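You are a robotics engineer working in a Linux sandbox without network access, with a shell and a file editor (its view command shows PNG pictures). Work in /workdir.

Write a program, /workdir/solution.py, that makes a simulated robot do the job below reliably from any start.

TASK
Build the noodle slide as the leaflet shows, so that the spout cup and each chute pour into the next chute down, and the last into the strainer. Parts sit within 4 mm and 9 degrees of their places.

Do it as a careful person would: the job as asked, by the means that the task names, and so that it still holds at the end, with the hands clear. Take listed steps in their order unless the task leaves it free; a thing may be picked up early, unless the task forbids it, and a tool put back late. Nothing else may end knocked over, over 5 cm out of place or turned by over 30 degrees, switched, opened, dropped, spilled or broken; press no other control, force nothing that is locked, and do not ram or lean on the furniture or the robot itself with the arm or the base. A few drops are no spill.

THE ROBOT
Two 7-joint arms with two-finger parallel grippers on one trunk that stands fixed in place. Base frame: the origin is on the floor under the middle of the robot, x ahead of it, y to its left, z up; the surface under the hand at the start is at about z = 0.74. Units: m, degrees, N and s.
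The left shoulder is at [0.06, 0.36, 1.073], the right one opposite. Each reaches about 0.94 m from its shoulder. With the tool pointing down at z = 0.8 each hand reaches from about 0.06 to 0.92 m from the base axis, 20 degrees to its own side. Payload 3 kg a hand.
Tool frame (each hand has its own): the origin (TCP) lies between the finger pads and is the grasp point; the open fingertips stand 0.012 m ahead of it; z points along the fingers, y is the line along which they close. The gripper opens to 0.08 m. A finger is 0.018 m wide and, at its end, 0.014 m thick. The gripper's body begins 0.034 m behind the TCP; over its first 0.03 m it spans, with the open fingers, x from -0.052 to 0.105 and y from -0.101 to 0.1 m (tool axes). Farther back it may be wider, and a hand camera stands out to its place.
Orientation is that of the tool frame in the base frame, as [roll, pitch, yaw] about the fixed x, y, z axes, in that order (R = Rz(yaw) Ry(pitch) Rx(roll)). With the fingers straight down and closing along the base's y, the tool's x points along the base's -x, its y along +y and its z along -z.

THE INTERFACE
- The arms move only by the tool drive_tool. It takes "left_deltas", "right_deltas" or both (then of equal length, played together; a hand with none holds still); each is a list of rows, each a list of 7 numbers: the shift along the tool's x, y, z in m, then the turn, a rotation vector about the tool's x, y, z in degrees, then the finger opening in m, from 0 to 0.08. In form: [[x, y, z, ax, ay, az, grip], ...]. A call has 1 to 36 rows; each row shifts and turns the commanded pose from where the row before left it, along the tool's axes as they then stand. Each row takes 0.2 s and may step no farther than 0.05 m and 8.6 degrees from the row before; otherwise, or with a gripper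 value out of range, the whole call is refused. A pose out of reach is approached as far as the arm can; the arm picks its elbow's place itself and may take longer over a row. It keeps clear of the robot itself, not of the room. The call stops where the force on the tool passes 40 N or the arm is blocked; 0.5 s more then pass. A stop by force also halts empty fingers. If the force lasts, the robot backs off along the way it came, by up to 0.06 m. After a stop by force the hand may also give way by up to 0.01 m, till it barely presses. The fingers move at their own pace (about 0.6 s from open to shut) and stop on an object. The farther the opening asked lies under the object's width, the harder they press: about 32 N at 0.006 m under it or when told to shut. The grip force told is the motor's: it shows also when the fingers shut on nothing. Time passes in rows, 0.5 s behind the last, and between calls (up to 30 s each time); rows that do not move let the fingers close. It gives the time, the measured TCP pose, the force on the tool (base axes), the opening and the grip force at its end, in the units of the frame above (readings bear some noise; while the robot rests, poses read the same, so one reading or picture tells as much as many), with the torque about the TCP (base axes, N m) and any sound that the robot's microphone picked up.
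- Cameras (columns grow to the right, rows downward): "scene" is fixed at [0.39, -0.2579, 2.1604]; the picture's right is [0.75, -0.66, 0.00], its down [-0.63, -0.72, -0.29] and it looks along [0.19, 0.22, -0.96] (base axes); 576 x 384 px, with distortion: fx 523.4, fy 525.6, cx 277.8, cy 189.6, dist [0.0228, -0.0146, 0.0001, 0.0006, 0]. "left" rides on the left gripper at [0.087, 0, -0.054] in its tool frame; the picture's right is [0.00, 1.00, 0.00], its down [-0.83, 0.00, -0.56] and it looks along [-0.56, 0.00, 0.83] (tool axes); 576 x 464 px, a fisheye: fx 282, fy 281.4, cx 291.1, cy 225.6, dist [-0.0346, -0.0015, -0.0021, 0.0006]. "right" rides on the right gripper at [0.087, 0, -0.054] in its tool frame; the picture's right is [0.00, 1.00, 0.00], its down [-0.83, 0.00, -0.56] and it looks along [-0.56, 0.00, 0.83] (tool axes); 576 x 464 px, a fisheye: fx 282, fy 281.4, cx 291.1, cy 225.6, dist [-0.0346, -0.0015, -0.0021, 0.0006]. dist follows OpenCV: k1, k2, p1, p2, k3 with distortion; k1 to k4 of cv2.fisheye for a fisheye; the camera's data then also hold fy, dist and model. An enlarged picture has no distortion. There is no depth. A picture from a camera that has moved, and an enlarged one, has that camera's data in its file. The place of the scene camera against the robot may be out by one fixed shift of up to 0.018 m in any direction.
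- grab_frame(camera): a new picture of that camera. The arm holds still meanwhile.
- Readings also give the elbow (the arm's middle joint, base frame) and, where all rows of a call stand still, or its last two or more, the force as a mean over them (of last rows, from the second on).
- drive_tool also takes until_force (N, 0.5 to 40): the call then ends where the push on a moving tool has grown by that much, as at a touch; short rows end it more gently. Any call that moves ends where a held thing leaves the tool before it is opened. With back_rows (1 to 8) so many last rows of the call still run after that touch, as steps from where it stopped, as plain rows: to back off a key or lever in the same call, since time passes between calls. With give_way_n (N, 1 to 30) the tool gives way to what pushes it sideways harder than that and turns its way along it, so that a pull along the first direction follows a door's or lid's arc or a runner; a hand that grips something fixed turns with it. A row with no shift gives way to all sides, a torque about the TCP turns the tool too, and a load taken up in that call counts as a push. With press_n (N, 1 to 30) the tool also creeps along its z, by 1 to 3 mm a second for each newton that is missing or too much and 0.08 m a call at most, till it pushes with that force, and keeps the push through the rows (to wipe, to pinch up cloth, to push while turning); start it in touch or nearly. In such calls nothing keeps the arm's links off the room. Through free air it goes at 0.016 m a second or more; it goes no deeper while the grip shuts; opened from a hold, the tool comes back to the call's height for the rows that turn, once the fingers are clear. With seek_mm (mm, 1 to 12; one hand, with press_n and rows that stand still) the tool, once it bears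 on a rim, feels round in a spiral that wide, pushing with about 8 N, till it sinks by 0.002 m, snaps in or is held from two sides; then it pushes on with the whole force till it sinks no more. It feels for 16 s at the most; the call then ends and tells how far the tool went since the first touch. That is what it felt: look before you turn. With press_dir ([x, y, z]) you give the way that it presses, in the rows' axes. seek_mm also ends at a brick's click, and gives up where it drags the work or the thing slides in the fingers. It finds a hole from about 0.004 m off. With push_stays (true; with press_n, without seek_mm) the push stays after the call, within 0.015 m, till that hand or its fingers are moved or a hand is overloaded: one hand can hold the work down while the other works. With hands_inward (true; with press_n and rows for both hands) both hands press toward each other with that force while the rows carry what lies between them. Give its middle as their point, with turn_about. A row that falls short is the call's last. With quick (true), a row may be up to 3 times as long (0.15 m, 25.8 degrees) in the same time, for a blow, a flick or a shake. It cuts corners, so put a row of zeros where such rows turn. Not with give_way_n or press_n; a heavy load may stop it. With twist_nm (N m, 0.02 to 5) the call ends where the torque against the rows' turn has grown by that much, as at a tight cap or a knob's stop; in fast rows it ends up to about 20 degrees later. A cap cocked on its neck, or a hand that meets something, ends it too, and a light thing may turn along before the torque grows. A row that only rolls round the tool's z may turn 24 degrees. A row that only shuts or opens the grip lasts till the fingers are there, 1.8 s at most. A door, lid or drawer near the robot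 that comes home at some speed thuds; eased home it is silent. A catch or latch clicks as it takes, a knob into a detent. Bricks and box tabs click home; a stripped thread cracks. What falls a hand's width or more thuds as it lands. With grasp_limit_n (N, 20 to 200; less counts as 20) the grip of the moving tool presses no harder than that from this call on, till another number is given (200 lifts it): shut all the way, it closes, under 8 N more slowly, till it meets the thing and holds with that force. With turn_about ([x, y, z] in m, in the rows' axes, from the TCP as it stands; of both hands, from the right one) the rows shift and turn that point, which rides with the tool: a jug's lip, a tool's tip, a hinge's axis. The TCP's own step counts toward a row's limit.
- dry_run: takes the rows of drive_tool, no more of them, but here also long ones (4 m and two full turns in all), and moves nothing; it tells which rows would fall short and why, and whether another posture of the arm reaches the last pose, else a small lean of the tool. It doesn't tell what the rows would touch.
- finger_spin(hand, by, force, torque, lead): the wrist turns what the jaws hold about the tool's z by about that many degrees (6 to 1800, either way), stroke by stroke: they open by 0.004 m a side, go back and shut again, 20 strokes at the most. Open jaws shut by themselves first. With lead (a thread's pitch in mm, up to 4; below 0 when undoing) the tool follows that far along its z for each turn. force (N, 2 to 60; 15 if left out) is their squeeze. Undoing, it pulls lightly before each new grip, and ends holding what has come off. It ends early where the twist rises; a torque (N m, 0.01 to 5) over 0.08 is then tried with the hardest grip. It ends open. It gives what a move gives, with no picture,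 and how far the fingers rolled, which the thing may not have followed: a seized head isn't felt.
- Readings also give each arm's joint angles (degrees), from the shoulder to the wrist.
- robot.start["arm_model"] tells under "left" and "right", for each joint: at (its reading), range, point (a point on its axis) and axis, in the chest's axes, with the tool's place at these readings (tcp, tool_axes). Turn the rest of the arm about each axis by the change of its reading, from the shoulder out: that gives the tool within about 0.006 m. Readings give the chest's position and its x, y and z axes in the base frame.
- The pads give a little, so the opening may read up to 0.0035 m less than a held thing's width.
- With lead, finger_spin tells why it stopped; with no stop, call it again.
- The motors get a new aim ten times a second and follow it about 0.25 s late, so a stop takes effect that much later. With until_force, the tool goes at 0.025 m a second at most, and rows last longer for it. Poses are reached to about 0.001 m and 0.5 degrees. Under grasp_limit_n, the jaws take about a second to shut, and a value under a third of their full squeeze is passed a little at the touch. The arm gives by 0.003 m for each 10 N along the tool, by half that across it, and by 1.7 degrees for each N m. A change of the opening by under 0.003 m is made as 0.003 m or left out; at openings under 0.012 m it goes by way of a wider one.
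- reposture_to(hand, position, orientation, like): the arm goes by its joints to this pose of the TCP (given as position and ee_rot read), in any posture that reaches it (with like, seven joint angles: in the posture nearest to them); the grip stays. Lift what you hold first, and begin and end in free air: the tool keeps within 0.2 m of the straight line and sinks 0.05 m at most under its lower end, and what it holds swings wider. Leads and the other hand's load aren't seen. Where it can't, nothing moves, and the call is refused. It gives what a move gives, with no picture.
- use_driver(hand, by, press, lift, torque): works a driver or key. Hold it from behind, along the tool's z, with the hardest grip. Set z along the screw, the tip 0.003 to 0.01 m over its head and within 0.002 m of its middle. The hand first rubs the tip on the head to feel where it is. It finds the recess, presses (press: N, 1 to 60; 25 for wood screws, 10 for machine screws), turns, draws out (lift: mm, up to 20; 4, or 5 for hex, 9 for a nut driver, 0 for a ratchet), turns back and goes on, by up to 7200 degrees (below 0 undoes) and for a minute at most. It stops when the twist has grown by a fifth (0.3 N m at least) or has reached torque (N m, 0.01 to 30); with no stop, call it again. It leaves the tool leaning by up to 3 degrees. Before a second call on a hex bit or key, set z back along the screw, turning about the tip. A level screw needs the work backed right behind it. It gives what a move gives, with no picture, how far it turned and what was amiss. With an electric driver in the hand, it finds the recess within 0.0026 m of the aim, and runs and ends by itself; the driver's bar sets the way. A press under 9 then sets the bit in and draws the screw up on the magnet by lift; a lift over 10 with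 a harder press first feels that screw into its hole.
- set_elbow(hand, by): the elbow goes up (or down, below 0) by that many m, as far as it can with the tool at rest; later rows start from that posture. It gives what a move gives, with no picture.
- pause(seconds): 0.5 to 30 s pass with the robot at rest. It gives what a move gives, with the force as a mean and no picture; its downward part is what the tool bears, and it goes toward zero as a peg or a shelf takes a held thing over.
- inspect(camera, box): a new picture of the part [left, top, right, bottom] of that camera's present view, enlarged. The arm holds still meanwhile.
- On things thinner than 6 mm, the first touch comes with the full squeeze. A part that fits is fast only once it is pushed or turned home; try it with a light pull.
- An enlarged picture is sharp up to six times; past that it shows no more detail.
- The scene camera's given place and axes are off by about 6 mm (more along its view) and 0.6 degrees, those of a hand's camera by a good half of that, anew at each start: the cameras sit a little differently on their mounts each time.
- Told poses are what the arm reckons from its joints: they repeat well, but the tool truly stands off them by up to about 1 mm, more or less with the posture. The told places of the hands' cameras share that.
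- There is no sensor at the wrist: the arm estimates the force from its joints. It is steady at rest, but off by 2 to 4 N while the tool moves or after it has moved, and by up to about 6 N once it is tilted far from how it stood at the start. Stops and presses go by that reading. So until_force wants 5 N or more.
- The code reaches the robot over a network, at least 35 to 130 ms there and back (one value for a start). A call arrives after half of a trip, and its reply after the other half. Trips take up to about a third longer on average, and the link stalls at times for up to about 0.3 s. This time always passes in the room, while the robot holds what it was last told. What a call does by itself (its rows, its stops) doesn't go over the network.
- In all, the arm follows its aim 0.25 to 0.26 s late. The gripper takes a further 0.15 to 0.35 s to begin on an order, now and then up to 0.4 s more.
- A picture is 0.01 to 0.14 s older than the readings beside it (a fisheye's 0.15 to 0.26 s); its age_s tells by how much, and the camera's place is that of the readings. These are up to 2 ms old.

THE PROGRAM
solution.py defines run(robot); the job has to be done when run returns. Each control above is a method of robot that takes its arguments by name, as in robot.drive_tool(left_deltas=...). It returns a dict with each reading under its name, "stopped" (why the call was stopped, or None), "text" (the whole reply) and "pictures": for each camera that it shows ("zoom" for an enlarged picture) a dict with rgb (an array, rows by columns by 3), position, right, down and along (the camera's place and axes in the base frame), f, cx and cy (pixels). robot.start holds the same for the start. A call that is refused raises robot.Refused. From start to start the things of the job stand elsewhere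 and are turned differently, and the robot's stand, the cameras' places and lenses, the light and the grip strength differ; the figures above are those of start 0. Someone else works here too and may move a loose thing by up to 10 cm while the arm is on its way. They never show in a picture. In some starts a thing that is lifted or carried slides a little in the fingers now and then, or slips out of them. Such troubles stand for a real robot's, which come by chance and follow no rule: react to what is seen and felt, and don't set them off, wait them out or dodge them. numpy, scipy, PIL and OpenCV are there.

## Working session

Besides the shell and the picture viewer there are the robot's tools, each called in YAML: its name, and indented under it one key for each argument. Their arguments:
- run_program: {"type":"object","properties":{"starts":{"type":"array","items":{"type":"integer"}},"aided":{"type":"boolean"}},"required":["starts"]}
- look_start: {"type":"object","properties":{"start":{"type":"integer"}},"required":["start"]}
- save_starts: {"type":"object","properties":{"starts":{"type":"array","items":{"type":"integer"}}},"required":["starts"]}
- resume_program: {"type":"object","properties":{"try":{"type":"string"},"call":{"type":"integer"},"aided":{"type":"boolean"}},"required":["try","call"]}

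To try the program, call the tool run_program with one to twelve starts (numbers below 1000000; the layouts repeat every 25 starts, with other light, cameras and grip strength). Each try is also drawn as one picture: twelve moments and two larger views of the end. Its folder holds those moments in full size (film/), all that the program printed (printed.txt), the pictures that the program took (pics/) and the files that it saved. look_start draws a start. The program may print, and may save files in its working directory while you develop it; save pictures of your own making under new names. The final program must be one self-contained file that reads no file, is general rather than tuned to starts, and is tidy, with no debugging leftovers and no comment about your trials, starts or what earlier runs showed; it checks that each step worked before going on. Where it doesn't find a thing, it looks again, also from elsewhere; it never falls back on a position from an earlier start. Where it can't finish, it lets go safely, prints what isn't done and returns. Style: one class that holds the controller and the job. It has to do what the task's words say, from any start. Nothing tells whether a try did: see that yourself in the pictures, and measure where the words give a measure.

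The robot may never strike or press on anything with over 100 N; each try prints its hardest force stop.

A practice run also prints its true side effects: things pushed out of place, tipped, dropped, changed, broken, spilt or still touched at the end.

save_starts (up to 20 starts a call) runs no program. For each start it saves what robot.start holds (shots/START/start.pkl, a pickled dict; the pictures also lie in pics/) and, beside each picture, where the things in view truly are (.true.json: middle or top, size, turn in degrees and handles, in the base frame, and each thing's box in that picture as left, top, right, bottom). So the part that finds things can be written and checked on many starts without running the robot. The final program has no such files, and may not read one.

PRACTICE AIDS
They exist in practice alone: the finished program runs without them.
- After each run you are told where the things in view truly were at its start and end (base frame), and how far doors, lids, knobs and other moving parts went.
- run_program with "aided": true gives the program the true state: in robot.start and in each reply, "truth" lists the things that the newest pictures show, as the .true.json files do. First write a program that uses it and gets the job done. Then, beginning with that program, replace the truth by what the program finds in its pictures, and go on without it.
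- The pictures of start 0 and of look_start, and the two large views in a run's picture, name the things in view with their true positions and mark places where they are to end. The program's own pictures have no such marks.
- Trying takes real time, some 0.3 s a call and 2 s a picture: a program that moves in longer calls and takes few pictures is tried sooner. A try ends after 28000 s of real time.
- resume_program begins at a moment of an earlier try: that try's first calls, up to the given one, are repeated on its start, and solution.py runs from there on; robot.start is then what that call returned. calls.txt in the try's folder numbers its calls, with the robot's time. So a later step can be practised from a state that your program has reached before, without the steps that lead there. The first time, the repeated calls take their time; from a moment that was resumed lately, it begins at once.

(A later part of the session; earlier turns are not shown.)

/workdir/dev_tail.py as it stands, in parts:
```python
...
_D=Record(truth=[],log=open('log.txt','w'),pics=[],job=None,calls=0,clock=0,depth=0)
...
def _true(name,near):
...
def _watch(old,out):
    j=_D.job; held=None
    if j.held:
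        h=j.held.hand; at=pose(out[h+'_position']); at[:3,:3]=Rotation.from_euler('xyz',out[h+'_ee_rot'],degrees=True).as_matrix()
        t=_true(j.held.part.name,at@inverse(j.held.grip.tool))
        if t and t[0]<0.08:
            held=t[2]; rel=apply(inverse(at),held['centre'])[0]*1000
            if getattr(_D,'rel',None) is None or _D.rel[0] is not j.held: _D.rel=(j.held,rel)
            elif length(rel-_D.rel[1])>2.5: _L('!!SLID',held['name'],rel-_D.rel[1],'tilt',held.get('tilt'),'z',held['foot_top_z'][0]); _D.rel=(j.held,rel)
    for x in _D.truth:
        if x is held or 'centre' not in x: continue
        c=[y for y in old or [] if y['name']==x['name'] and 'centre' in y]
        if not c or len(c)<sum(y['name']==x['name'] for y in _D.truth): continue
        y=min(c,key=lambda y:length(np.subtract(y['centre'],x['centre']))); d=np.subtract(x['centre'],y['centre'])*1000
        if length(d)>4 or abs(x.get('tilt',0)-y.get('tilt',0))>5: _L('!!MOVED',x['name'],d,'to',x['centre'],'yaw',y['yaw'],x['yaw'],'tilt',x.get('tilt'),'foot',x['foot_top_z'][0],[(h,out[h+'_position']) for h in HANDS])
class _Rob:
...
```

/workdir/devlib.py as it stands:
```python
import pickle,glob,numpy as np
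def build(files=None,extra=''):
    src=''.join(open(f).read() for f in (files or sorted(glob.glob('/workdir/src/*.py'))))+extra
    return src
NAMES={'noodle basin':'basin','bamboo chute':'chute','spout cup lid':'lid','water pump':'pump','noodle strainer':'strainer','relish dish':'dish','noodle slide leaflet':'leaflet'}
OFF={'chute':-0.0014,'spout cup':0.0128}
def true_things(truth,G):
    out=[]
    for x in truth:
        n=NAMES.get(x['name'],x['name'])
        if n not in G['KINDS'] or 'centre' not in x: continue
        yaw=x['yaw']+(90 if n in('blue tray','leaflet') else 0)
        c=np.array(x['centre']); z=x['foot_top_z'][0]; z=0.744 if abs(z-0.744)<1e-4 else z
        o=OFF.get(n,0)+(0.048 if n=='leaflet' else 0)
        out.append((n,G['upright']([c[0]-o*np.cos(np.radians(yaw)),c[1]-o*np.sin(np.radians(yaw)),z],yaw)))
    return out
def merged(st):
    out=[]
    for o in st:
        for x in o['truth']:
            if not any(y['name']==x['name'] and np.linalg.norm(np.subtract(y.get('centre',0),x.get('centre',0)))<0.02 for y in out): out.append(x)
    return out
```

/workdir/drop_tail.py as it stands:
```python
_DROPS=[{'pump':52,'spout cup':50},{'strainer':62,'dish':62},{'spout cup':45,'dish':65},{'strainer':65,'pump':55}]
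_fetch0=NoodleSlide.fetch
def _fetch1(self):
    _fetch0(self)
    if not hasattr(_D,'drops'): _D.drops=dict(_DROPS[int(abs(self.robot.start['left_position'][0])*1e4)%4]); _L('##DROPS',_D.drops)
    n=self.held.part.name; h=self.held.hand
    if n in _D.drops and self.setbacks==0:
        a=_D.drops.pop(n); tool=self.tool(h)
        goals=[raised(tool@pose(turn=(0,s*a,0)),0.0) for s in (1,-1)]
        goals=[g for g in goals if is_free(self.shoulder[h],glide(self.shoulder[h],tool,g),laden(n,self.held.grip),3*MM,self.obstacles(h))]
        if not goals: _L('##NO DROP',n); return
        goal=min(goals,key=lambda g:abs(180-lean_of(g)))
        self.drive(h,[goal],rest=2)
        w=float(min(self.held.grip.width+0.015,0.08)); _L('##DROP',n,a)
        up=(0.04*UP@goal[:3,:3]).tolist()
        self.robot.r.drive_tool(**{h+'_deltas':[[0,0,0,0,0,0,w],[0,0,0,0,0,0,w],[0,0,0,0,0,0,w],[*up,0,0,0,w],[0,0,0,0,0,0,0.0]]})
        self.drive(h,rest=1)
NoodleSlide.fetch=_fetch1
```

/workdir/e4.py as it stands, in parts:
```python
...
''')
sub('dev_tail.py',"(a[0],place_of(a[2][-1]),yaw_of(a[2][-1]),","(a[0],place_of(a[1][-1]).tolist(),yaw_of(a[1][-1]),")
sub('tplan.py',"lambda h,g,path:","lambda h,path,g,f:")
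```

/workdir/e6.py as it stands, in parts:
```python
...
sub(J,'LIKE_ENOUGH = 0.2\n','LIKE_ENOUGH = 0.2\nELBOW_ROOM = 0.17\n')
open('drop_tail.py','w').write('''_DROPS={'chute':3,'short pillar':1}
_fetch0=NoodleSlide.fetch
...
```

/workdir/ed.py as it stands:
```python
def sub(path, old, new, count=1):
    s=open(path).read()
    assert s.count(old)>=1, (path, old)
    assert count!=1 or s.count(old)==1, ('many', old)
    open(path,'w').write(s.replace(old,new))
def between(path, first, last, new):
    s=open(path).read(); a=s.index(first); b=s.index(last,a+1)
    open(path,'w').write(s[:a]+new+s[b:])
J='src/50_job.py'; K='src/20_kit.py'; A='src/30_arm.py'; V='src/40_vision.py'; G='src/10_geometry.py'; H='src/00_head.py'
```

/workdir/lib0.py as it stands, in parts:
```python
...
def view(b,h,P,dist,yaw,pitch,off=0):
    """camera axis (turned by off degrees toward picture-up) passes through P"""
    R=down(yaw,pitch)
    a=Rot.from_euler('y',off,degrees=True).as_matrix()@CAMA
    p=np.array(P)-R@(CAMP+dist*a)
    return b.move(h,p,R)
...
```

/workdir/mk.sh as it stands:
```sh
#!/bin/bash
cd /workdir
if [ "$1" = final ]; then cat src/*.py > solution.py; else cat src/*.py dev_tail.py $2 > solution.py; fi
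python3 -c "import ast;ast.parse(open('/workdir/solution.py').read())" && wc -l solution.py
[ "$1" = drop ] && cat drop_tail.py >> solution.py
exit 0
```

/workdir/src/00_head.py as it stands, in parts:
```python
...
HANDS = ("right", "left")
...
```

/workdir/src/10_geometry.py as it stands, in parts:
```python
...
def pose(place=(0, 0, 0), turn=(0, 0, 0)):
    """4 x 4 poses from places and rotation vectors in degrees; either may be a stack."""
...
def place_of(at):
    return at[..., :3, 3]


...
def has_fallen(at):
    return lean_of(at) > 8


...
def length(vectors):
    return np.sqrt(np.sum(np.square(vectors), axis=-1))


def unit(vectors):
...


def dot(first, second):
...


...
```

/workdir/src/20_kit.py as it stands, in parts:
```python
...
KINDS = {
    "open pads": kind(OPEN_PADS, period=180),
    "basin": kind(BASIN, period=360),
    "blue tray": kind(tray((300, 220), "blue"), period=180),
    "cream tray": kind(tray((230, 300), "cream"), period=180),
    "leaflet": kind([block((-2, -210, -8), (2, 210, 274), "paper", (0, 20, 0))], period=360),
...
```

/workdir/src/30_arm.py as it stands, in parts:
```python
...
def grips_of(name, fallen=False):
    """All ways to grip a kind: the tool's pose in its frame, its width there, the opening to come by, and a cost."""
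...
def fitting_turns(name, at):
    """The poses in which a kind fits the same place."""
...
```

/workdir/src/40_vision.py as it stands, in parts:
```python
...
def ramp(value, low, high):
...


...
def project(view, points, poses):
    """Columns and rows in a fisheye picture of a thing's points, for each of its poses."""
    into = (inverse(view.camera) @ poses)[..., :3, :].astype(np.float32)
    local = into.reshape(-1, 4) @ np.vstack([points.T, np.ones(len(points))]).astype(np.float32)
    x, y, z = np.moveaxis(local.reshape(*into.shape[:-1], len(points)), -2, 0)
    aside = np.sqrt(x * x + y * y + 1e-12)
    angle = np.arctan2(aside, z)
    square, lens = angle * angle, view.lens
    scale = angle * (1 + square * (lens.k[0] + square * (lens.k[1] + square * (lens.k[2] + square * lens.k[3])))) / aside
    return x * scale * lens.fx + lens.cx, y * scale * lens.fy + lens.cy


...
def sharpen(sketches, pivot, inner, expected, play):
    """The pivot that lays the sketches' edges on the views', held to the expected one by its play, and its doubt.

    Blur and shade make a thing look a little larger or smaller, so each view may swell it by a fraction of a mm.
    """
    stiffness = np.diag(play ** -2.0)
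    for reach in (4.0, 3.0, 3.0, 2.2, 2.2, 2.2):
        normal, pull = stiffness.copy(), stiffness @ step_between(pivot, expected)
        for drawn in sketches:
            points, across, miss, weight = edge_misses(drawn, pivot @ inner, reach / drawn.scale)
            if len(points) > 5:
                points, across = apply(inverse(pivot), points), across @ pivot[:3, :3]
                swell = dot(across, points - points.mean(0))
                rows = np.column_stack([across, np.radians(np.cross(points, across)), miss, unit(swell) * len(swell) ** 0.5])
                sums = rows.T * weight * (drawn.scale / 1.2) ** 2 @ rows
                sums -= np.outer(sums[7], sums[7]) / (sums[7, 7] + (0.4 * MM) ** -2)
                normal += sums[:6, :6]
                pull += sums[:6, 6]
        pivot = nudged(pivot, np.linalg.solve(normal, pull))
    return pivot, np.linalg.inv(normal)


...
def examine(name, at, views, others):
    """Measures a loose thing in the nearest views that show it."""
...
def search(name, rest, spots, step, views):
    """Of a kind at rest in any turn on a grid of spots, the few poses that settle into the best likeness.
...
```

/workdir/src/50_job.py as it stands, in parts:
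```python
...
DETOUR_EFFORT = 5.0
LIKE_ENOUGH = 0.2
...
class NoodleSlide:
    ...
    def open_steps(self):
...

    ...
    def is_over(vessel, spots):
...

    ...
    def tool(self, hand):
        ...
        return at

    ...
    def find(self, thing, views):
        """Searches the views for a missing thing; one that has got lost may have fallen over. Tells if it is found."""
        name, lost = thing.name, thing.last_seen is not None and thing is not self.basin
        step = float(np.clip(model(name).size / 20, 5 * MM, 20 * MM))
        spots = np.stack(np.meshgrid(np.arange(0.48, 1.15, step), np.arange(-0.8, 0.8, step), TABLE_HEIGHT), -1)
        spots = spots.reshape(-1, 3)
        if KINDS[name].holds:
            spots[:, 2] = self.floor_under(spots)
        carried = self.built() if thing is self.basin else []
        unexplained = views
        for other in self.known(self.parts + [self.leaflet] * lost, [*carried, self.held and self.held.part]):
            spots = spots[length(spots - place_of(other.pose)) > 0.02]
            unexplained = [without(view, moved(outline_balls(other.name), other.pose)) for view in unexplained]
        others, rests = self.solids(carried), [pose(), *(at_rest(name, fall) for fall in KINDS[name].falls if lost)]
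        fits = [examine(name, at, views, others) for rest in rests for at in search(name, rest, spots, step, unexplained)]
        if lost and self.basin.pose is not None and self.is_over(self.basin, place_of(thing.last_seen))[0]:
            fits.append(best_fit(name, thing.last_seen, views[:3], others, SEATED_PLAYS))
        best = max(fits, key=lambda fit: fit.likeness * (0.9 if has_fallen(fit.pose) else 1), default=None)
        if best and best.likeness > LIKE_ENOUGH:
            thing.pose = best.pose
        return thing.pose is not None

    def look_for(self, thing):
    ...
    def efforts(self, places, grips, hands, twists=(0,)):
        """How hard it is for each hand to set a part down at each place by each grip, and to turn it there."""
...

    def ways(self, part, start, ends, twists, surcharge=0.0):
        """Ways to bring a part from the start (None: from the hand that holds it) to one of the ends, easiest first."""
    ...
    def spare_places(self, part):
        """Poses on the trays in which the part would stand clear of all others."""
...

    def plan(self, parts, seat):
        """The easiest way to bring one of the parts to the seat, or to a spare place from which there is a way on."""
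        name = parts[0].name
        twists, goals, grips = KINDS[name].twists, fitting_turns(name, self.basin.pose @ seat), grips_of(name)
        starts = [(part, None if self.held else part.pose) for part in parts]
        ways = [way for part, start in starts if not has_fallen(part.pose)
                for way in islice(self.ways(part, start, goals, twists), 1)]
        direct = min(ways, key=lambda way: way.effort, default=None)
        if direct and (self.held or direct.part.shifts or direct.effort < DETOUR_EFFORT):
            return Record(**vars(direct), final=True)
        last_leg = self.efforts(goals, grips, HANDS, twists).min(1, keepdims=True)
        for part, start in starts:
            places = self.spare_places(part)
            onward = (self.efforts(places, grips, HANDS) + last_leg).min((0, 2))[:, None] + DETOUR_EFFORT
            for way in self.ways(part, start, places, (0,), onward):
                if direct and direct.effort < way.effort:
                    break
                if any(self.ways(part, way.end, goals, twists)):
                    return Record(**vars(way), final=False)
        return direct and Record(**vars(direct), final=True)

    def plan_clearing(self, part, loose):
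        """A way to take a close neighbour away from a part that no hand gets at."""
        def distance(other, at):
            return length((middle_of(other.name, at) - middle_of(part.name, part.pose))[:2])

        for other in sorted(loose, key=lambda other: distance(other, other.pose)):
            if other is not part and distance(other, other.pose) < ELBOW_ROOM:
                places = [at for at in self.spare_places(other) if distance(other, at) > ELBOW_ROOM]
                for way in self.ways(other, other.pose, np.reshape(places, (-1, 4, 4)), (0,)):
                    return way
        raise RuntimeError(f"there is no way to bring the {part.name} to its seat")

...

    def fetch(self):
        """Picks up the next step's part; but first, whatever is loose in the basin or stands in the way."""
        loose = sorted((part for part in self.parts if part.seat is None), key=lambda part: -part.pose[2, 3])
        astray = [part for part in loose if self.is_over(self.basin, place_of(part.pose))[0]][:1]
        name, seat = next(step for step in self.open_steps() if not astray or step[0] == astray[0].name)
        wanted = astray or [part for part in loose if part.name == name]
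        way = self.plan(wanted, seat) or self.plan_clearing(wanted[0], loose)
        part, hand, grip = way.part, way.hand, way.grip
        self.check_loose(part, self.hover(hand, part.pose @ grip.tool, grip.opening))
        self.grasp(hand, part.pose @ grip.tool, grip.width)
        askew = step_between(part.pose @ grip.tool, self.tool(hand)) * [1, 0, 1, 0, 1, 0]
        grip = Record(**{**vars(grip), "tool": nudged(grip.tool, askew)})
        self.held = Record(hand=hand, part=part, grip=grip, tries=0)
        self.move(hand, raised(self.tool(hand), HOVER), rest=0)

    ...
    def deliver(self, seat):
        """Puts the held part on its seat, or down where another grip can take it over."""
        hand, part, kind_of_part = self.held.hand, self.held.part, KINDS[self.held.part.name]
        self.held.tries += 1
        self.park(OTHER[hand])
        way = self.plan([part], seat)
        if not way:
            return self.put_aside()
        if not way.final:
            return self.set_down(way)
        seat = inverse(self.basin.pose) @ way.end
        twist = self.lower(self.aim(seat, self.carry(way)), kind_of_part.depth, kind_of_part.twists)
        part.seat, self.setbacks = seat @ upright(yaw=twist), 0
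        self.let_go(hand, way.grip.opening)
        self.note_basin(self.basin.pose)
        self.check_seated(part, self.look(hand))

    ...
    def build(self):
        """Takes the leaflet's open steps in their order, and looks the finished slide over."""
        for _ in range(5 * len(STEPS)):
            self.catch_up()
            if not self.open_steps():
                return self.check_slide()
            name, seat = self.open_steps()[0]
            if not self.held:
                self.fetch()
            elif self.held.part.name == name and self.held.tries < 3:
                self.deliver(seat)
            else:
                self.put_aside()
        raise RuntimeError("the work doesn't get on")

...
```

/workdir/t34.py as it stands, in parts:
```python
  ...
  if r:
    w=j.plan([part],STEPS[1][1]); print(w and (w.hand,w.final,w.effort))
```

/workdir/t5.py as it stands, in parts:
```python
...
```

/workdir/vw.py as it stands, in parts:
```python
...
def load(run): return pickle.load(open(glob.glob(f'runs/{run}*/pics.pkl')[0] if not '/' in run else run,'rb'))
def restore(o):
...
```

```bash
cd /workdir && python3 - <<'E'
from ed import *
sub(J,'''        best = max(fits, key=lambda fit: fit.likeness * (0.9 if has_fallen(fit.pose) else 1), default=None)
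        if best and best.likeness > LIKE_ENOUGH:
            thing.pose = best.pose
        return thing.pose is not None
''','''        for fit in fits if lost else ():
            strayed = length((place_of(fit.pose) - place_of(thing.last_seen))[:2])
            fit.likeness *= 1 - 0.1 * has_fallen(fit.pose) - 0.4 * ramp(strayed, 0.15, 0.25)
        best = max(fits, key=lambda fit: fit.likeness, default=None)
        if best and best.likeness > LIKE_ENOUGH:
            thing.pose = best.pose
        return thing.pose is not None
''')
between(J,'    def plan(self, parts, seat):','    def plan_clearing','''    def plan(self, part, seat):
        """The easiest way to bring a part to the seat, or to a spare place from which there is a way on."""
        twists, grips = KINDS[part.name].twists, grips_of(part.name)
        start, goals = None if self.held else part.pose, fitting_turns(part.name, self.basin.pose @ seat)
        direct = None if has_fallen(part.pose) else next(self.ways(part, start, goals, twists), None)
        if not direct or not (self.held or part.shifts or direct.effort < DETOUR_EFFORT):
            places, last_leg = self.spare_places(part), self.efforts(goals, grips, HANDS, twists).min(1, keepdims=True)
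            onward = (self.efforts(places, grips, HANDS) + last_leg).min((0, 2))[:, None] + DETOUR_EFFORT
            for way in self.ways(part, start, places, (0,), onward):
                if direct and direct.effort < way.effort:
                    break
                if any(self.ways(part, way.end, goals, twists)):
                    return Record(**vars(way), final=False)
        return direct and Record(**vars(direct), final=True)

''')
between(J,'    def fetch(self):','        part, hand, grip = way.part','''    def choose(self):
        """The way for the next step's part; but first for whatever is loose in the basin or stands in the way.

        Of like parts the one nearest to the basin goes first, before the growing slide hems it in.
        """
        loose = sorted((part for part in self.parts if part.seat is None), key=lambda part: -part.pose[2, 3])
        astray = [part for part in loose if self.is_over(self.basin, place_of(part.pose))[0]][:1]
        name, seat = next(step for step in self.open_steps() if not astray or step[0] == astray[0].name)
        wanted = astray or sorted((part for part in loose if part.name == name),
                                  key=lambda part: (not part.shifts, length(place_of(part.pose - self.basin.pose))))
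        return next(filter(None, (self.plan(part, seat) for part in wanted)), None) or self.plan_clearing(wanted[0], loose)

    def fetch(self, way):
        """Picks up the part at the start of its way."""
''')
sub(J,'way = self.plan([part], seat)','way = self.plan(part, seat)')
sub(J,'                self.fetch()','                self.fetch(self.choose())')
sub('dev_tail.py',"'yaw',y['yaw'],x['yaw']","'yaw',y.get('yaw'),x.get('yaw')")
sub('dev_tail.py',"x['foot_top_z'][0],[(h","x.get('foot_top_z',[0])[0],[(h")
sub('drop_tail.py',"def _fetch1(self):\n    _fetch0(self)","def _fetch1(self,way):\n    _fetch0(self,way)")
sub('t34.py','j.plan([part],','j.plan(part,')
E
python3 t34.py; cat tplan.py
```

```text
    0.22 1.0 [ 852.83 -555.49  761.75] [-0. -0.  1.]
    0.23 1.0 [ 851.72 -552.34  762.84] [ 0. -0.  1.]
    0.23 1.0 [ 856.6  -560.02  760.08] [-0. -0.  1.]
    0.3 1.0 [ 743.48 -240.83  771.68] [ 0.35 -0.91  0.22]
    0.31 1.0 [ 952.18 -444.31  764.94] [-0.45  0.88  0.16]
    0.33 1.0 [ 943.8  -440.12  766.79] [ 0.35 -0.92  0.19]
True (array([ 743.48, -240.83,  771.68]), array([ 0.35, -0.91,  0.22])) 1.0943100452423096 [[0.744, -0.241, 0.77]]
('right', False, np.float64(7.139579523285393))
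    0.14 1.0 [ 656.05 -214.41  765.29] [-0. -0.  1.]
    0.15 1.0 [ 655.22 -216.62  763.52] [ 0. -0.  1.]
    0.15 1.0 [ 655.01 -215.9   765.12] [ 0. -0.  1.]
    0.45 1.0 [ 650.73 -213.2   770.26] [ 0.66 -0.72  0.21]
    0.43 1.0 [ 650.76 -213.18  770.22] [ 0.66 -0.72  0.21]
    0.45 1.0 [ 650.71 -213.21  770.19] [ 0.66 -0.72  0.21]
True (array([ 650.73, -213.2 ,  770.26]), array([ 0.66, -0.72,  0.21])) 0.6402585506439209 [[0.651, -0.214, 0.77]]
('right', False, np.float64(7.015418608898779))
from devlib import *
import time,sys,truths,pickle
exec(build())
np.set_printoptions(precision=2,suppress=True,linewidth=200)
def job_for(s):
    st=pickle.load(open(f'shots/{s}/start.pkl','rb'))
    j=NoodleSlide(Record(start=st)); j.last_hand=None
    for n,a in true_things(truths.truth(s),globals()): next(t for t in j.things if t.name==n and t.pose is None).pose=a
    if j.things[3].pose is None: j.things[3].pose=upright((max(0.97,apply(j.basin.pose,model('basin').points)[:,0].max()+0.025),j.basin.pose[1,3],0.74))
    if j.things[1].pose is None:
        c=j.things[2]; ys=[t.pose[1,3] for t in j.known(j.things) if t.name in('pump','dish','lid','strainer','spout cup')]
        j.things[1].pose=upright((0.745 if c.pose[0,3]>0.68 else 0.695,(min(ys)+max(ys))/2,0.74))
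    if s in (1,6,10): j.things[1].pose={1:upright((0.695,-0.22,0.74)),6:upright((0.734,-0.385,0.74),1),10:upright((0.748,-0.412,0.74),-16)}[s]
    return j
def settool(j,h,a):
    j.reading=dict(j.reading); j.reading[h+'_position']=place_of(a); j.reading[h+'_ee_rot']=Rotation.from_matrix(a[:3,:3]).as_euler('xyz',degrees=True)
if __name__=='__main__':
  for s in [int(a) for a in sys.argv[1:]] or range(25):
    j=job_for(s); t0=time.time()
    if len(j.known(j.things))<17: print(s,'missing',[t.name for t in j.things if t.pose is None]); continue
    b0=j.basin.pose; j.slide_basin=lambda h,path,g,f:(j.note_basin(path[-1]),h)[1]; h=j.draw_basin_near()
    out=f'{s} {h} shift {(place_of(j.basin.pose)-place_of(b0))[:2]} turn {wrap(yaw_of(j.basin.pose)-yaw_of(b0)):.0f} t{time.time()-t0:.0f}:'
    for h in HANDS: settool(j,h,j.parking(h))
    for name,seat_ in STEPS:
        for k in range(3):
            parts=[p for p in j.parts if p.name==name and p.seat is None]
            w=j.plan(parts,seat_)
            if not w:
                try: w=j.plan_clearing(parts[0],[p for p in j.parts if p.seat is None]); w.final=False; out+=' CLEAR '+w.part.name
                except RuntimeError: out+=f' {name}:NONE'; parts[0].seat=seat_; break
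            part=w.part
            o=HANDS[1-HANDS.index(w.hand)]
            if not j.way_to(o,j.parking(o)): out+=' !PARK'
            settool(j,o,j.parking(o))
            tilt=(180-lean_of(w.grip.tool))*np.sign(-w.grip.tool[2,0])
            j.opening[w.hand]=w.grip.opening
            r1=j.way_to(w.hand,raised(part.pose@w.grip.tool,HOVER))
            settool(j,w.hand,raised(w.end,HOVER)@w.grip.tool)
            if w.effort>2.5 or not w.final or not r1: out+=f" {name[:9]}{'' if w.final else '*'}:{w.hand[0]}{tilt:.0f}/{w.effort:.1f}{'B' if 0.02<w.grip.width<0.03 else ''}{'N' if w.grip.opening-w.grip.width<0.01 else ''}{'@%.0f'%(1000*w.grip.tool[0,3]) if w.grip.tool[0,3] else ''}{'' if r1 else '!R1'}"
            part.pose=w.end; part.shifts+=1
            if w.final: part.seat=inverse(j.basin.pose)@w.end; break
        j.note_basin(j.basin.pose)
    print(out,'t%.0f'%(time.time()-t0),flush=True)
```

```bash
cd /workdir && python3 - <<'E'
s=open('tplan.py').read()
a=s.index("            parts=[p for p in j.parts if p.name==name"); b=s.index("            part=w.part")
s=s[:a]+'''            try: w=j.choose()
            except RuntimeError:
                out+=f' {name}:NONE'; next(p for p in j.parts if p.name==name and p.seat is None).seat=seat_; break
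            if not hasattr(w,'final'): w.final=False; out+=' CLEAR '+w.part.name
'''+s[b:]
open('tplan.py','w').write(s)
E
(python3 tplan.py $(seq 0 12) > r1.txt 2>&1 & python3 tplan.py $(seq 13 24) > r2.txt 2>&1; wait); cat r1.txt r2.txt | cut -c1-250
```

```text
0 right shift [-0.14  0.  ] turn 0 t1: t5
1 right shift [-0.13  0.  ] turn 0 t1: t5
2 right shift [-0.14  0.  ] turn 0 t0: t4
3 right shift [-0.09  0.04] turn 30 t1: chute:l0/3.9@-45 t5
4 left shift [-0.1  0. ] turn 0 t0: t4
5 left shift [-0.09  0.  ] turn 0 t0: chute*:l0/5.0 t5
6 right shift [-0.09 -0.04] turn -90 t2: pump:r-50/10.7 spout cup:r-50/4.9 t9
7 right shift [-0.11  0.  ] turn 0 t0: spout cup*:r-30/5.5 t6
8 left shift [-0.13  0.  ] turn 0 t0: t3
9 right shift [-0.11  0.  ] turn 0 t0: t3
10 left shift [-0.08  0.04] turn 0 t1: CLEAR spout cup pump*:r-20/0.2 pump*:r-40/15.6@-4 tallest p*:l0/5.2 t11
11 left shift [-0.1  0. ] turn 0 t0: pump*:r-40/8.4 chute*:l-10/5.5 spout cup*:r30/8.5 t11
12 right shift [-0.12 -0.04] turn 0 t1: spout cup*:r0/5.0 t9
13 left shift [-0.12  0.  ] turn 0 t1: chute:l-10/3.0@45 chute:l0/3.6@-30 t6
14 right shift [-0.15  0.  ] turn 0 t0: chute:l0/4.2@-30 t4
15 left shift [-0.11 -0.04] turn 0 t2: chute:l-10/3.0@-45 chute:l0/2.9@-30 t5
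16 left shift [-0.12 -0.02] turn 0 t1: t5
17 right shift [-0.13 -0.02] turn 0 t1: chute:r-40/6.2N@-45 t6
18 right shift [-0.09 -0.04] turn -60 t2: spout cup:r-50/6.7 t9
19 left shift [-0.09  0.02] turn 0 t1: chute:l10/3.5@-45 t10
20 left shift [-0.1  0. ] turn 0 t0: chute:r-10/2.9@30 spout cup:r30/3.4 t4
21 right shift [-0.12 -0.02] turn 0 t0: chute:l0/3.0N@15 spout cup*:r-30/7.8 t7
22 left shift [-0.13  0.  ] turn 0 t0: chute:r-10/3.0@-45 t4
23 left shift [-0.09  0.02] turn 0 t2: tallest p*:l-10/5.0 t17
24 right shift [-0.15  0.  ] turn 0 t0: chute:r-30/3.5@-45 t3
```

```bash
cd /workdir && cat > t36.py <<'E'
from t5 import *
import glob,vw
fs=sorted(glob.glob('runs/02[4-9]*/pics.pkl')+glob.glob('runs/03*/pics.pkl'))[int(sys.argv[1])::2]
for f in fs:
  P=load(f)
  if len(P)<10: continue
  try: j,_=restore(P[8])
  except Exception as e: print(f,'old',repr(e)[:50]); continue
  views=[]
  for o in P[:8]:
    jj,v=restore(o); v.camera=v.tool@j.mount[v.hand]; views.append(v)
  T=[x for o in P[:8] for x in o['truth'] or []]; _D.truth=T; out=[]
  ps=[p for p in j.parts if p.name in('strainer','dish')]
  for p in ps: p.pose=None; p.last_seen=None
  for p in ps:
    ok=j.find(p,views); t=_true(p.name,p.pose) if ok else None
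    out.append(ok and round(t[0]*1000,1))
  print(f[5:17],out,end=' | ',flush=True)
E
(python3 t36.py 0 > r1.txt 2>&1 & python3 t36.py 1 > r2.txt 2>&1; wait); cat r1.txt r2.txt | sed 's/np.float64//g; s/[()]//g'
```

```text
Traceback most recent call last:
  File "/workdir/t36.py", line 12, in <module>
    T=[x for o in P[:8] for x in o['truth'] or []]; _D.truth=T; out=[]
                                                    ^^
NameError: name '_D' is not defined. Did you mean: '_'?
Traceback most recent call last:
  File "/workdir/t36.py", line 12, in <module>
    T=[x for o in P[:8] for x in o['truth'] or []]; _D.truth=T; out=[]
                                                    ^^
NameError: name '_D' is not defined. Did you mean: '_'?
```

```bash
cd /workdir && ./mk.sh final && awk 'length>120 {print FILENAME": "FNR": "length}' src/*.py; python3 - <<'E'
import ast,re
s=open('/workdir/solution.py').read(); t=ast.parse(s)
names=[n.name for n in ast.walk(t) if isinstance(n,(ast.FunctionDef,ast.ClassDef))]
for n in t.body:
    if isinstance(n,ast.Assign):
        for x in ast.walk(n.targets[0]):
            if isinstance(x,ast.Name): names.append(x.id)
print([n for n in names if len(re.findall(r'\b'+n+r'\b',s))<2])
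E
python3 -m pyflakes solution.py 2>&1 | head
```

```text
1664 solution.py
src/20_kit.py: 73: 121
src/30_arm.py: 92: 121
src/40_vision.py: 92: 121
src/40_vision.py: 281: 125
src/50_job.py: 242: 122
src/50_job.py: 563: 123
src/50_job.py: 576: 122
['__init__']
python3.13: No module named pyflakes
```

```bash
cd /workdir && sed -i 's/^import glob,vw/import glob,vw; from t5 import _D,_true/' t36.py && (python3 t36.py 0 > r1.txt 2>&1 & python3 t36.py 1 > r2.txt 2>&1; wait); cat r1.txt r2.txt | sed 's/np.float64//g; s/[()]//g'; for a in 20_kit:73 30_arm:92 40_vision:92 40_vision:281 50_job:242 50_job:563 50_job:576; do sed -n "${a#*:}p" src/${a%:*}.py; done
```

```text
024_start105 [0.4, 1.1, 0.9] | 024_start110 [0.8, 0.6, 0.8] | 024_start116 [0.8, 0.7, 0.5] | 024_start123 [0.8, 0.9, 0.5] | 025_start105 [0.6, 0.9, 0.6] | 025_start13/ [0.7, 0.3, 0.3] | 026_start105 [0.4, 1.2, 1.0] | 026_start2/p [1.7, 1.2, 0.5] | 027_start105 [0.3, 0.2, 0.6] | 027_start22/ [1.1, 1.4, 1.7] | 029_start106 [1.7, 1.1, 1.1] | 029_start111 [1.2, 1.3, 1.9] | 029_start118 [1.7, 0.9, 1.2] | 029_start135 [0.5, 0.9, 0.8] | 031_start106 [1.8, 0.7, 0.7] | 031_start131 [1.6, 0.4, 1.2] | 032_start106 [1.9, 0.9, 1.5] | 032_start143 [1.2, 1.6, 0.8] | 037_start210 [1.1, 0.7, 1.2] | 037_start227 [1.4, 0.3, 0.9] | 024_start11/ [0.9, 0.7, 0.6] | 024_start113 [0.5, 1.2, 0.4] | 024_start119 [2.6, 1.2, 1.9] | 024_start22/ [2.1, 2.1, 1.8] | 025_start110 [0.7, 0.8, 0.9] | 025_start22/ [1.2, 1.3, 1.8] | 026_start13/ [0.8, 0.5, 0.5] | 026_start22/ [1.1, 1.5, 1.7] | 027_start13/ [0.7, 0.2, 0.2] | 027_start7/p [0.7, 0.6, 1.1] | 029_start110 [0.9, 0.3, 0.4] | 029_start117 [1.1, 0.7, 0.7] | 029_start121 [1.7, 1.3, 0.5] | 029_start22/ [1.5, 1.6, 1.8] | 031_start117 [0.1, 0.6, 1.5] | 031_start143 [1.3, 1.3, 1.0] | 037_start128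 [0.7, 1.7, 2.0] | 037_start214 [0.7, 1.3, 1.1] |     solid([(0, 0.3), (16.8, 0.3), (16.8, 17.6), (26.8, 17.6), (27, 62.4), (23.8, 62.4), (24, 24.3), (0, 24.3)], "green"),
    """Whether the arm reaches the tool poses, with the balls that ride on the tool clear of the bodies by the margin."""
    scale = angle * (1 + square * (lens.k[0] + square * (lens.k[1] + square * (lens.k[2] + square * lens.k[3])))) / aside
                rows = np.column_stack([across, np.radians(np.cross(points, across)), miss, unit(swell) * len(swell) ** 0.5])
        fits = [examine(name, at, views, others) for rest in rests for at in search(name, rest, spots, step, unexplained)]
        return next(filter(None, (self.plan(part, seat) for part in wanted)), None) or self.plan_clearing(wanted[0], loose)
        """Lowers the held part to its goal, and twists it under a light push if need be. Tells at which twist it sank."""
```

```bash
cd /workdir && python3 - <<'E'
from ed import *
sub(K,'''(24, 24.3), (0, 24.3)], "green"),''','''(24, 24.3), (0, 24.3)],
          "green"),''')
sub(A,"Whether the arm reaches the tool poses, with the balls that ride on the tool clear of the bodies by the margin.","Whether the arm reaches the tool poses, with the balls that ride on it clear of the bodies by the margin.")
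sub(V,'''    square, lens = angle * angle, view.lens
    scale = angle * (1 + square * (lens.k[0] + square * (lens.k[1] + square * (lens.k[2] + square * lens.k[3])))) / aside
''','''    square, lens, k = angle * angle, view.lens, view.lens.k
    scale = angle * (1 + square * (k[0] + square * (k[1] + square * (k[2] + square * k[3])))) / aside
''')
sub(V,'''                swell = dot(across, points - points.mean(0))
                rows = np.column_stack([across, np.radians(np.cross(points, across)), miss, unit(swell) * len(swell) ** 0.5])
''','''                swell = unit(dot(across, points - points.mean(0))) * len(points) ** 0.5
                rows = np.column_stack([across, np.radians(np.cross(points, across)), miss, swell])
''')
sub(J,'''        fits = [examine(name, at, views, others) for rest in rests for at in search(name, rest, spots, step, unexplained)]
''','''        likely = [at for rest in rests for at in search(name, rest, spots, step, unexplained)]
        fits = [examine(name, at, views, others) for at in likely]
''')
sub(J,'''        return next(filter(None, (self.plan(part, seat) for part in wanted)), None) or self.plan_clearing(wanted[0], loose)
''','''        ways = filter(None, (self.plan(part, seat) for part in wanted))
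        return next(ways, None) or self.plan_clearing(wanted[0], loose)
''')
sub(J,"Lowers the held part to its goal, and twists it under a light push if need be. Tells at which twist it sank.","Lowers the held part to its goal, at need twisting it under a light push. Tells at which twist it sank.")
E
awk 'length>120 {print FILENAME": "FNR": "length}' src/*.py; ./mk.sh drop
```

```text
1780 solution.py
```

run_program:
  starts: [227,128]
  aided: true

```text
start 227: the program ran to its end; ended at 482 s after 207 calls; force stops 0; side effects: none; picture: runs/038_start227/film.png
truly, at the start (base frame, m): noodle basin middle [0.767, 0.012, 0.756], turned -87.0 degrees; shortest pillar middle [0.73, 0.473, 0.769], turned 3.0 degrees; short pillar middle [0.674, 0.471, 0.793], turned 3.0 degrees; tall pillar middle [0.618, 0.468, 0.818], turned 3.0 degrees; tallest pillar middle [0.562, 0.466, 0.836], turned 3.0 degrees; bamboo chute middle [0.654, 0.249, 0.77], turned 3.0 degrees; bamboo chute middle [0.651, 0.324, 0.77], turned 3.0 degrees; bamboo chute middle [0.647, 0.4, 0.77], turned 3.0 degrees; spout cup middle [0.819, -0.221, 0.775], turned -52.0 degrees; spout cup lid middle [0.726, -0.326, 0.756], turned 91.0 degrees; water pump middle [0.816, -0.342, 0.771], turned -56.0 degrees; noodle strainer middle [0.65, -0.212, 0.764], turned -27.0 degrees; relish dish middle [0.567, -0.231, 0.757], turned 93.0 degrees; relish dish middle [0.616, -0.322, 0.757], turned -177.0 degrees; blue tray middle [0.695, -0.27, 0.747], turned -90.0 degrees; yellow t-shirt middle [0.885, -0.508, 0.772], its own corners (two of the hem, then the upper outer ends) [[0.879, -0.429, 0.741], [0.888, -0.502, 0.741], [0.786, -0.557, 0.741], [0.961, -0.454, 0.741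]], the middle of its top edge [0.861, -0.592, 0.745], 20% lying open
truly, at the end (base frame, m): noodle basin middle [0.635, 0.013, 0.756], turned -89.0 degrees; shortest pillar middle [0.73, 0.473, 0.769], turned 3.0 degrees; short pillar middle [0.674, 0.471, 0.793], turned 3.0 degrees; tall pillar middle [0.618, 0.468, 0.818], turned 3.0 degrees; tallest pillar middle [0.562, 0.466, 0.836], turned 3.0 degrees; bamboo chute middle [0.654, 0.249, 0.77], turned 3.0 degrees; bamboo chute middle [0.651, 0.324, 0.77], turned 3.0 degrees; bamboo chute middle [0.647, 0.4, 0.77], turned 3.0 degrees; spout cup middle [0.818, -0.221, 0.775], turned -52.0 degrees; spout cup lid middle [0.802, -0.315, 0.756], turned -116.0 degrees; water pump middle [0.637, 0.123, 0.78], turned -178.0 degrees; noodle strainer middle [0.57, 0.069, 0.766], turned -53.0 degrees; relish dish middle [0.646, 0.051, 0.777], turned 37.0 degrees; relish dish middle [0.627, -0.342, 0.757], turned -130.0 degrees; cream tray middle [0.651, 0.355, 0.747], turned 3.0 degrees; blue tray middle [0.695, -0.27, 0.747], turned -90.0 degrees
Trouble: the pump isn't where it was.
Trouble: the pump doesn't sit in its place.
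Trouble: the pump isn't to be seen.
Trouble: the strainer isn't where it was.
Trouble: the dish isn't where it was.
Trouble: the dish slipped out of the fingers.
Trouble: there is no way to bring the dish to its seat.
Not done: dish, shortest pillar, chute, short pillar, chute, tall pillar, chute, tallest pillar, spout cup, lid
VERDICT ['dish 66mm 0/0', 'shortest pillar 527mm 2/0', 'chute 294mm -88/0']

start 128: the program ran to its end; ended at 654 s after 321 calls; force stops 0; side effects: none; picture: runs/038_start128/film.png
truly, at the start (base frame, m): noodle basin middle [0.827, -0.001, 0.756], turned -9.0 degrees; shortest pillar middle [0.789, 0.465, 0.769], turned 0.0 degrees; short pillar middle [0.733, 0.465, 0.793], turned 0.0 degrees; tall pillar middle [0.677, 0.465, 0.818], turned 0.0 degrees; tallest pillar middle [0.621, 0.465, 0.836], turned 0.0 degrees; bamboo chute middle [0.703, 0.244, 0.77], turned 0.0 degrees; bamboo chute middle [0.703, 0.32, 0.77], turned 0.0 degrees; bamboo chute middle [0.703, 0.396, 0.77], turned 0.0 degrees; spout cup middle [0.853, -0.244, 0.775], turned 54.0 degrees; spout cup lid middle [0.737, -0.323, 0.756], turned 177.0 degrees; water pump middle [0.811, -0.351, 0.771], turned 150.0 degrees; noodle strainer middle [0.745, -0.246, 0.764], turned 79.0 degrees; relish dish middle [0.654, -0.237, 0.757], turned 122.0 degrees; relish dish middle [0.655, -0.313, 0.757], turned 107.0 degrees; blue tray middle [0.745, -0.268, 0.747], turned -93.0 degrees
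truly, at the end (base frame, m): noodle basin middle [0.733, 0.053, 0.756], turned 23.0 degrees; shortest pillar middle [0.797, -0.002, 0.777], turned 113.0 degrees; short pillar middle [0.813, 0.095, 0.802], turned -157.0 degrees; tall pillar middle [0.672, 0.471, 0.818], turned 0.0 degrees; tallest pillar middle [0.616, 0.471, 0.836], turned 0.0 degrees; bamboo chute middle [0.798, -0.001, 0.813], turned -157.0 degrees; bamboo chute middle [0.747, 0.258, 0.771], turned 20.0 degrees; bamboo chute middle [0.7, 0.403, 0.77], turned 2.0 degrees; spout cup middle [0.853, -0.244, 0.775], turned 54.0 degrees; spout cup lid middle [0.737, -0.323, 0.756], turned 177.0 degrees; water pump middle [0.63, 0.014, 0.78], turned -68.0 degrees; noodle strainer middle [0.704, -0.029, 0.766], turned 149.0 degrees; relish dish middle [0.694, 0.049, 0.777], turned 141.0 degrees; relish dish middle [0.758, 0.059, 0.777], turned -160.0 degrees; cream tray middle [0.701, 0.357, 0.747], turned 0.0 degrees; blue tray middle [0.745, -0.268, 0.747], turned -93.0 degrees
Trouble: the grip has to be planned anew.
Trouble: the chute isn't where it was.
Trouble: the grip has to be planned anew.
Trouble: the way down has to be planned anew.
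Trouble: the short pillar isn't where it was.
Trouble: the way down has to be planned anew.
Trouble: the chute didn't sink into its place.
Trouble: the way down has to be planned anew.
Trouble: the grip has to be planned anew.
Trouble: the way down has to be planned anew.
Not done: chute, tall pillar, chute, tallest pillar, spout cup, lid
VERDICT ['chute 56mm 179/0', 'tall pillar 358mm -23/0', 'chute 92mm 89/0']
```

```bash
cd /workdir && grep -n "RAISES\|!!\|DROP\|find ('\(pump\|dish\|str\)" runs/038_start227/log.txt | sed 's/\[(.right.*//; s/RuntimeError//' | cut -c1-170 | head -32; echo;  grep -n "RAISES\|!!\|DROP\|find ('\(chute\|short p\)" runs/038_start128/log.txt | sed 's/\[(.right.*//; s/RuntimeError//' | cut -c1-170 | head -50
```

```text
57:  19   35.4    67   find ('strainer', ([0.651, -0.212, 0.743], 'err [ 0.7 -0.1 -1.1] yaw 0.0 lean 0.0/0')) cpu 0.6
61:  19   35.4    67   find ('pump', ([0.816, -0.342, 0.745], 'err [0.3 0.1 0.7] yaw -30.3 lean 0.0/0')) cpu 0.6
69:  19   35.4    68   find ('dish', ([0.567, -0.231, 0.744], 'err [ 0.4  0.2 -0.1] yaw 0.0 lean 0.0/0')) cpu 0.5
73:  19   35.4    69   find ('dish', ([0.617, -0.322, 0.744], 'err [ 0.8  0.4 -0.1] yaw 0.0 lean 0.0/0')) cpu 0.5
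84:  26   73.3   106    !!MOVED noodle basin [-134.   -1.    0.] to [0.633, 0.012, 0.756] yaw -87.0 -88.0 tilt 0 foot 0.74 
99:  38   95.8   135  ##DROPS {'strainer': 62, 'dish': 62}
119:  56  118.9   173   !!MOVED water pump [ 8.  0. 44.] to [0.641, 0.123, 0.824] yaw -88.0 -88.0 tilt 1 foot 0.796 
120:  57  120.1   175   !!MOVED water pump [0. 0. 6.] to [0.641, 0.123, 0.83] yaw -88.0 -88.0 tilt 1 foot 0.802 
123:  58  120.1   176  deliver RAISES ("the pump isn't where it was")
124:  59  124.0   180   !!MOVED water pump [  47. -116.  198.] to [0.688, 0.007, 1.028] yaw -88.0 -15.0 tilt 10 foot 0.996 
126:  61  128.5   186   !!MOVED water pump [-88. -40.  -1.] to [0.6, -0.033, 1.027] yaw -15.0 -135.0 tilt 9 foot 0.996 
128:  63  132.2   191   !!MOVED water pump [ 100. -175.    1.] to [0.7, -0.208, 1.028] yaw -135.0 -75.0 tilt 20 foot 0.994 
132:  65  137.5   199   !!MOVED water pump [ -19. -222.   79.] to [0.681, -0.43, 1.107] yaw -75.0 -180.0 tilt 1 foot 1.079 
136:  69  145.7   211  check_slide RAISES ("the pump doesn't sit in its place")
143:  73  154.7   223   find ('pump', False) cpu 1.6
144:  75  164.0   231   !!MOVED water pump [  49.  199. -140.] to [0.73, -0.231, 0.967] yaw -180.0 -90.0 tilt 20 foot 0.934 
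146:  77  168.2   236   !!MOVED water pump [ -15.   -7. -196.] to [0.715, -0.238, 0.771] yaw -90.0 -133.0 tilt 0 foot 0.744 
147:  77  168.2   236   !!MOVED noodle strainer [-78. -85.   6.] to [0.572, -0.297, 0.77] yaw -27.0 0.0 tilt 78 foot 0.725 
148:  77  168.2   236   !!MOVED relish dish [ -2. -21.   0.] to [0.565, -0.252, 0.757] yaw 93.0 30.0 tilt 0 foot 0.744 
149:  77  168.2   236   !!MOVED relish dish [ -3. -16.   0.] to [0.613, -0.338, 0.757] yaw -177.0 -144.0 tilt 0 foot 0.744 
158:  78  168.2   240   find ('pump', False) cpu 3.0
168:  82  179.5   254   find ('pump', False) cpu 4.5
178:  87  197.7   277   find ('pump', False) cpu 6.5
179:  87  197.7   277  look_for RAISES ("the pump isn't to be seen")
189:  92  220.3   300   find ('pump', False) cpu 1.4
199:  97  235.2   319   find ('pump', ([0.715, -0.237, 0.745], 'err [-0.   1.1  0.8] yaw 40.3 lean 0.0/0')) cpu 4.2
208: 108  274.6   362  fetch RAISES ("the strainer isn't where it was")
217: 112  282.9   375   find ('strainer', ([0.564, -0.277, 0.767], 'err [-0.4  1.6 42.2] yaw 0.0 lean 78.4/78')) cpu 0.8
249: 136  319.3   428  fetch RAISES ("the dish isn't where it was")
258: 140  329.2   440   find ('dish', ([0.614, -0.336, 0.745], 'err [1.  1.8 1. ] yaw 0.0 lean 0.0/0')) cpu 0.7
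292: 164  375.5   513  fetch RAISES ("the dish isn't where it was")
301: 168  384.3   528   find ('dish', ([0.565, -0.25, 0.745], 'err [-0.4  1.7  0.5] yaw 0.0 lean 0.0/0')) cpu 0.5

33:  19   35.6    60   find ('chute', ([0.705, 0.244, 0.744], 'err [ 0.4 -0.2  0.1] yaw 0.2 lean 0.0/0')) cpu 1.6
37:  19   35.6    61   find ('chute', ([0.705, 0.32, 0.744], 'err [ 0.2 -0.2  0. ] yaw 0.3 lean 0.0/0')) cpu 1.2
41:  19   35.6    62   find ('chute', ([0.704, 0.396, 0.744], 'err [-0.2 -0.3  0.1] yaw 0.1 lean 0.0/0')) cpu 1.1
53:  19   35.6    66   find ('short pillar', ([0.733, 0.465, 0.744], 'err [0.  0.1 0.4] yaw -0.2 lean 0.0/0')) cpu 0.6
85:  26   72.1   109    !!MOVED noodle basin [-89.  39.   0.] to [0.738, 0.038, 0.756] yaw -9.0 -9.0 tilt 0 foot 0.74 
87:  27   79.2   120    !!MOVED noodle basin [-5. 15.  0.] to [0.733, 0.053, 0.756] yaw -9.0 23.0 tilt 0 foot 0.74 
88:  27   79.2   120    !!MOVED shortest pillar [-5.  7.  0.] to [0.784, 0.472, 0.769] yaw 0.0 0.0 tilt 0 foot 0.744 
89:  27   79.2   120    !!MOVED short pillar [-5.  6.  0.] to [0.728, 0.471, 0.793] yaw 0.0 0.0 tilt 0 foot 0.744 
90:  27   79.2   120    !!MOVED tall pillar [-5.  6.  0.] to [0.672, 0.471, 0.818] yaw 0.0 0.0 tilt 0 foot 0.744 
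91:  27   79.2   120    !!MOVED tallest pillar [-5.  6.  0.] to [0.616, 0.471, 0.836] yaw 0.0 0.0 tilt 0 foot 0.744 
92:  27   79.2   120    !!MOVED bamboo chute [-3.  6.  0.] to [0.7, 0.25, 0.77] yaw 0.0 0.0 tilt 0 foot 0.744 
93:  27   79.2   120    !!MOVED bamboo chute [-3.  6.  0.] to [0.7, 0.326, 0.77] yaw 0.0 0.0 tilt 0 foot 0.744 
94:  27   79.2   120    !!MOVED bamboo chute [-4.  6.  0.] to [0.699, 0.402, 0.77] yaw 0.0 0.0 tilt 0 foot 0.744 
95:  27   79.2   120    !!MOVED cream tray [-4.  6.  0.] to [0.701, 0.356, 0.747] yaw 0.0 0.0 tilt 0 foot 0.74 
110:  39  109.6   153  ##DROPS {'strainer': 65, 'pump': 55}
111:  39  109.6   153  ##NO DROP pump
145:  68  147.6   211  ##NO DROP strainer
194: 104  212.0   284  fetch RAISES ('the grip has to be planned anew')
216: 118  243.6   324  fetch RAISES ('the grip has to be planned anew')
219: 120  245.7   327  fetch RAISES ("the chute isn't where it was")
234: 124  256.7   341   find ('chute', ([0.686, 0.328, 0.749], 'err [-2.8  0.5  4.5] yaw 179.4 lean 26.5/0')) cpu 1.9
255: 137  285.4   377  fetch RAISES ("the chute isn't where it was")
270: 141  293.0   389   find ('chute', ([0.701, 0.402, 0.744], 'err [ 0.6 -0.4 -0.3] yaw 0.5 lean 0.0/0')) cpu 1.6
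276: 143  299.9   395  fetch RAISES ('the grip has to be planned anew')
305: 166  345.4   467   !!MOVED bamboo chute [ 6.  7. -3.] to [0.706, 0.286, 0.77] yaw 55.0 55.0 tilt 0 foot 0.744 
320: 174  362.2   491   lower RAISES ('the way down has to be planned anew')
321: 174  362.2   491  deliver RAISES ('the way down has to be planned anew')
327: 179  371.7   508   !!MOVED bamboo chute [ 2.  9. -3.] to [0.71, 0.304, 0.77] yaw 56.0 60.0 tilt 0 foot 0.744 
338: 186  383.4   526  deliver RAISES ("the short pillar isn't where it was")
356: 200  421.1   594   !!MOVED bamboo chute [ 2.  3. -2.] to [0.647, 0.277, 0.77] yaw 72.0 71.0 tilt 0 foot 0.744 
367: 207  431.8   614  deliver RAISES ("the short pillar isn't where it was")
368: 208  435.9   619   !!SLID bamboo chute [-0.5  2.   3.8] tilt 15 z 1.066
383: 217  462.2   663   lower RAISES ('the way down has to be planned anew')
384: 217  462.2   663  deliver RAISES ('the way down has to be planned anew')
391: 221  468.8   674    !!SLID bamboo chute [-0.4  1.4  3.1] tilt 5 z 0.83
396: 225  473.2   682   lower RAISES ("the chute didn't sink into its place")
397: 225  473.2   682  deliver RAISES ("the chute didn't sink into its place")
411: 235  504.4   722   lower RAISES ('the way down has to be planned anew')
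412: 235  504.4   722  put_aside RAISES ('the way down has to be planned anew')
415: 237  506.7   726   lower RAISES ('the way down has to be planned anew')
416: 237  506.7   726  put_aside RAISES ('the way down has to be planned anew')
421: 240  515.3   737   lower RAISES ('the way down has to be planned anew')
422: 240  515.3   737  put_aside RAISES ('the way down has to be planned anew')
427: 245  524.8   750   !!MOVED bamboo chute [-8.  5. -3.] to [0.693, 0.306, 0.77] yaw 166.0 163.0 tilt 0 foot 0.744 
441: 252  535.6   765   lower RAISES ('the way down has to be planned anew')
442: 252  535.6   765  deliver RAISES ('the way down has to be planned anew')
450: 259  548.2   783   !!MOVED bamboo chute [ 4.  7. -3.] to [0.704, 0.285, 0.77] yaw 55.0 55.0 tilt 0 foot 0.744 
465: 268  562.2   805   lower RAISES ('the way down has to be planned anew')
466: 268  562.2   805  deliver RAISES ('the way down has to be planned anew')
472: 273  571.0   815   !!MOVED bamboo chute [-3.  8. -3.] to [0.701, 0.284, 0.77] yaw 111.0 111.0 tilt 0 foot 0.744 
```

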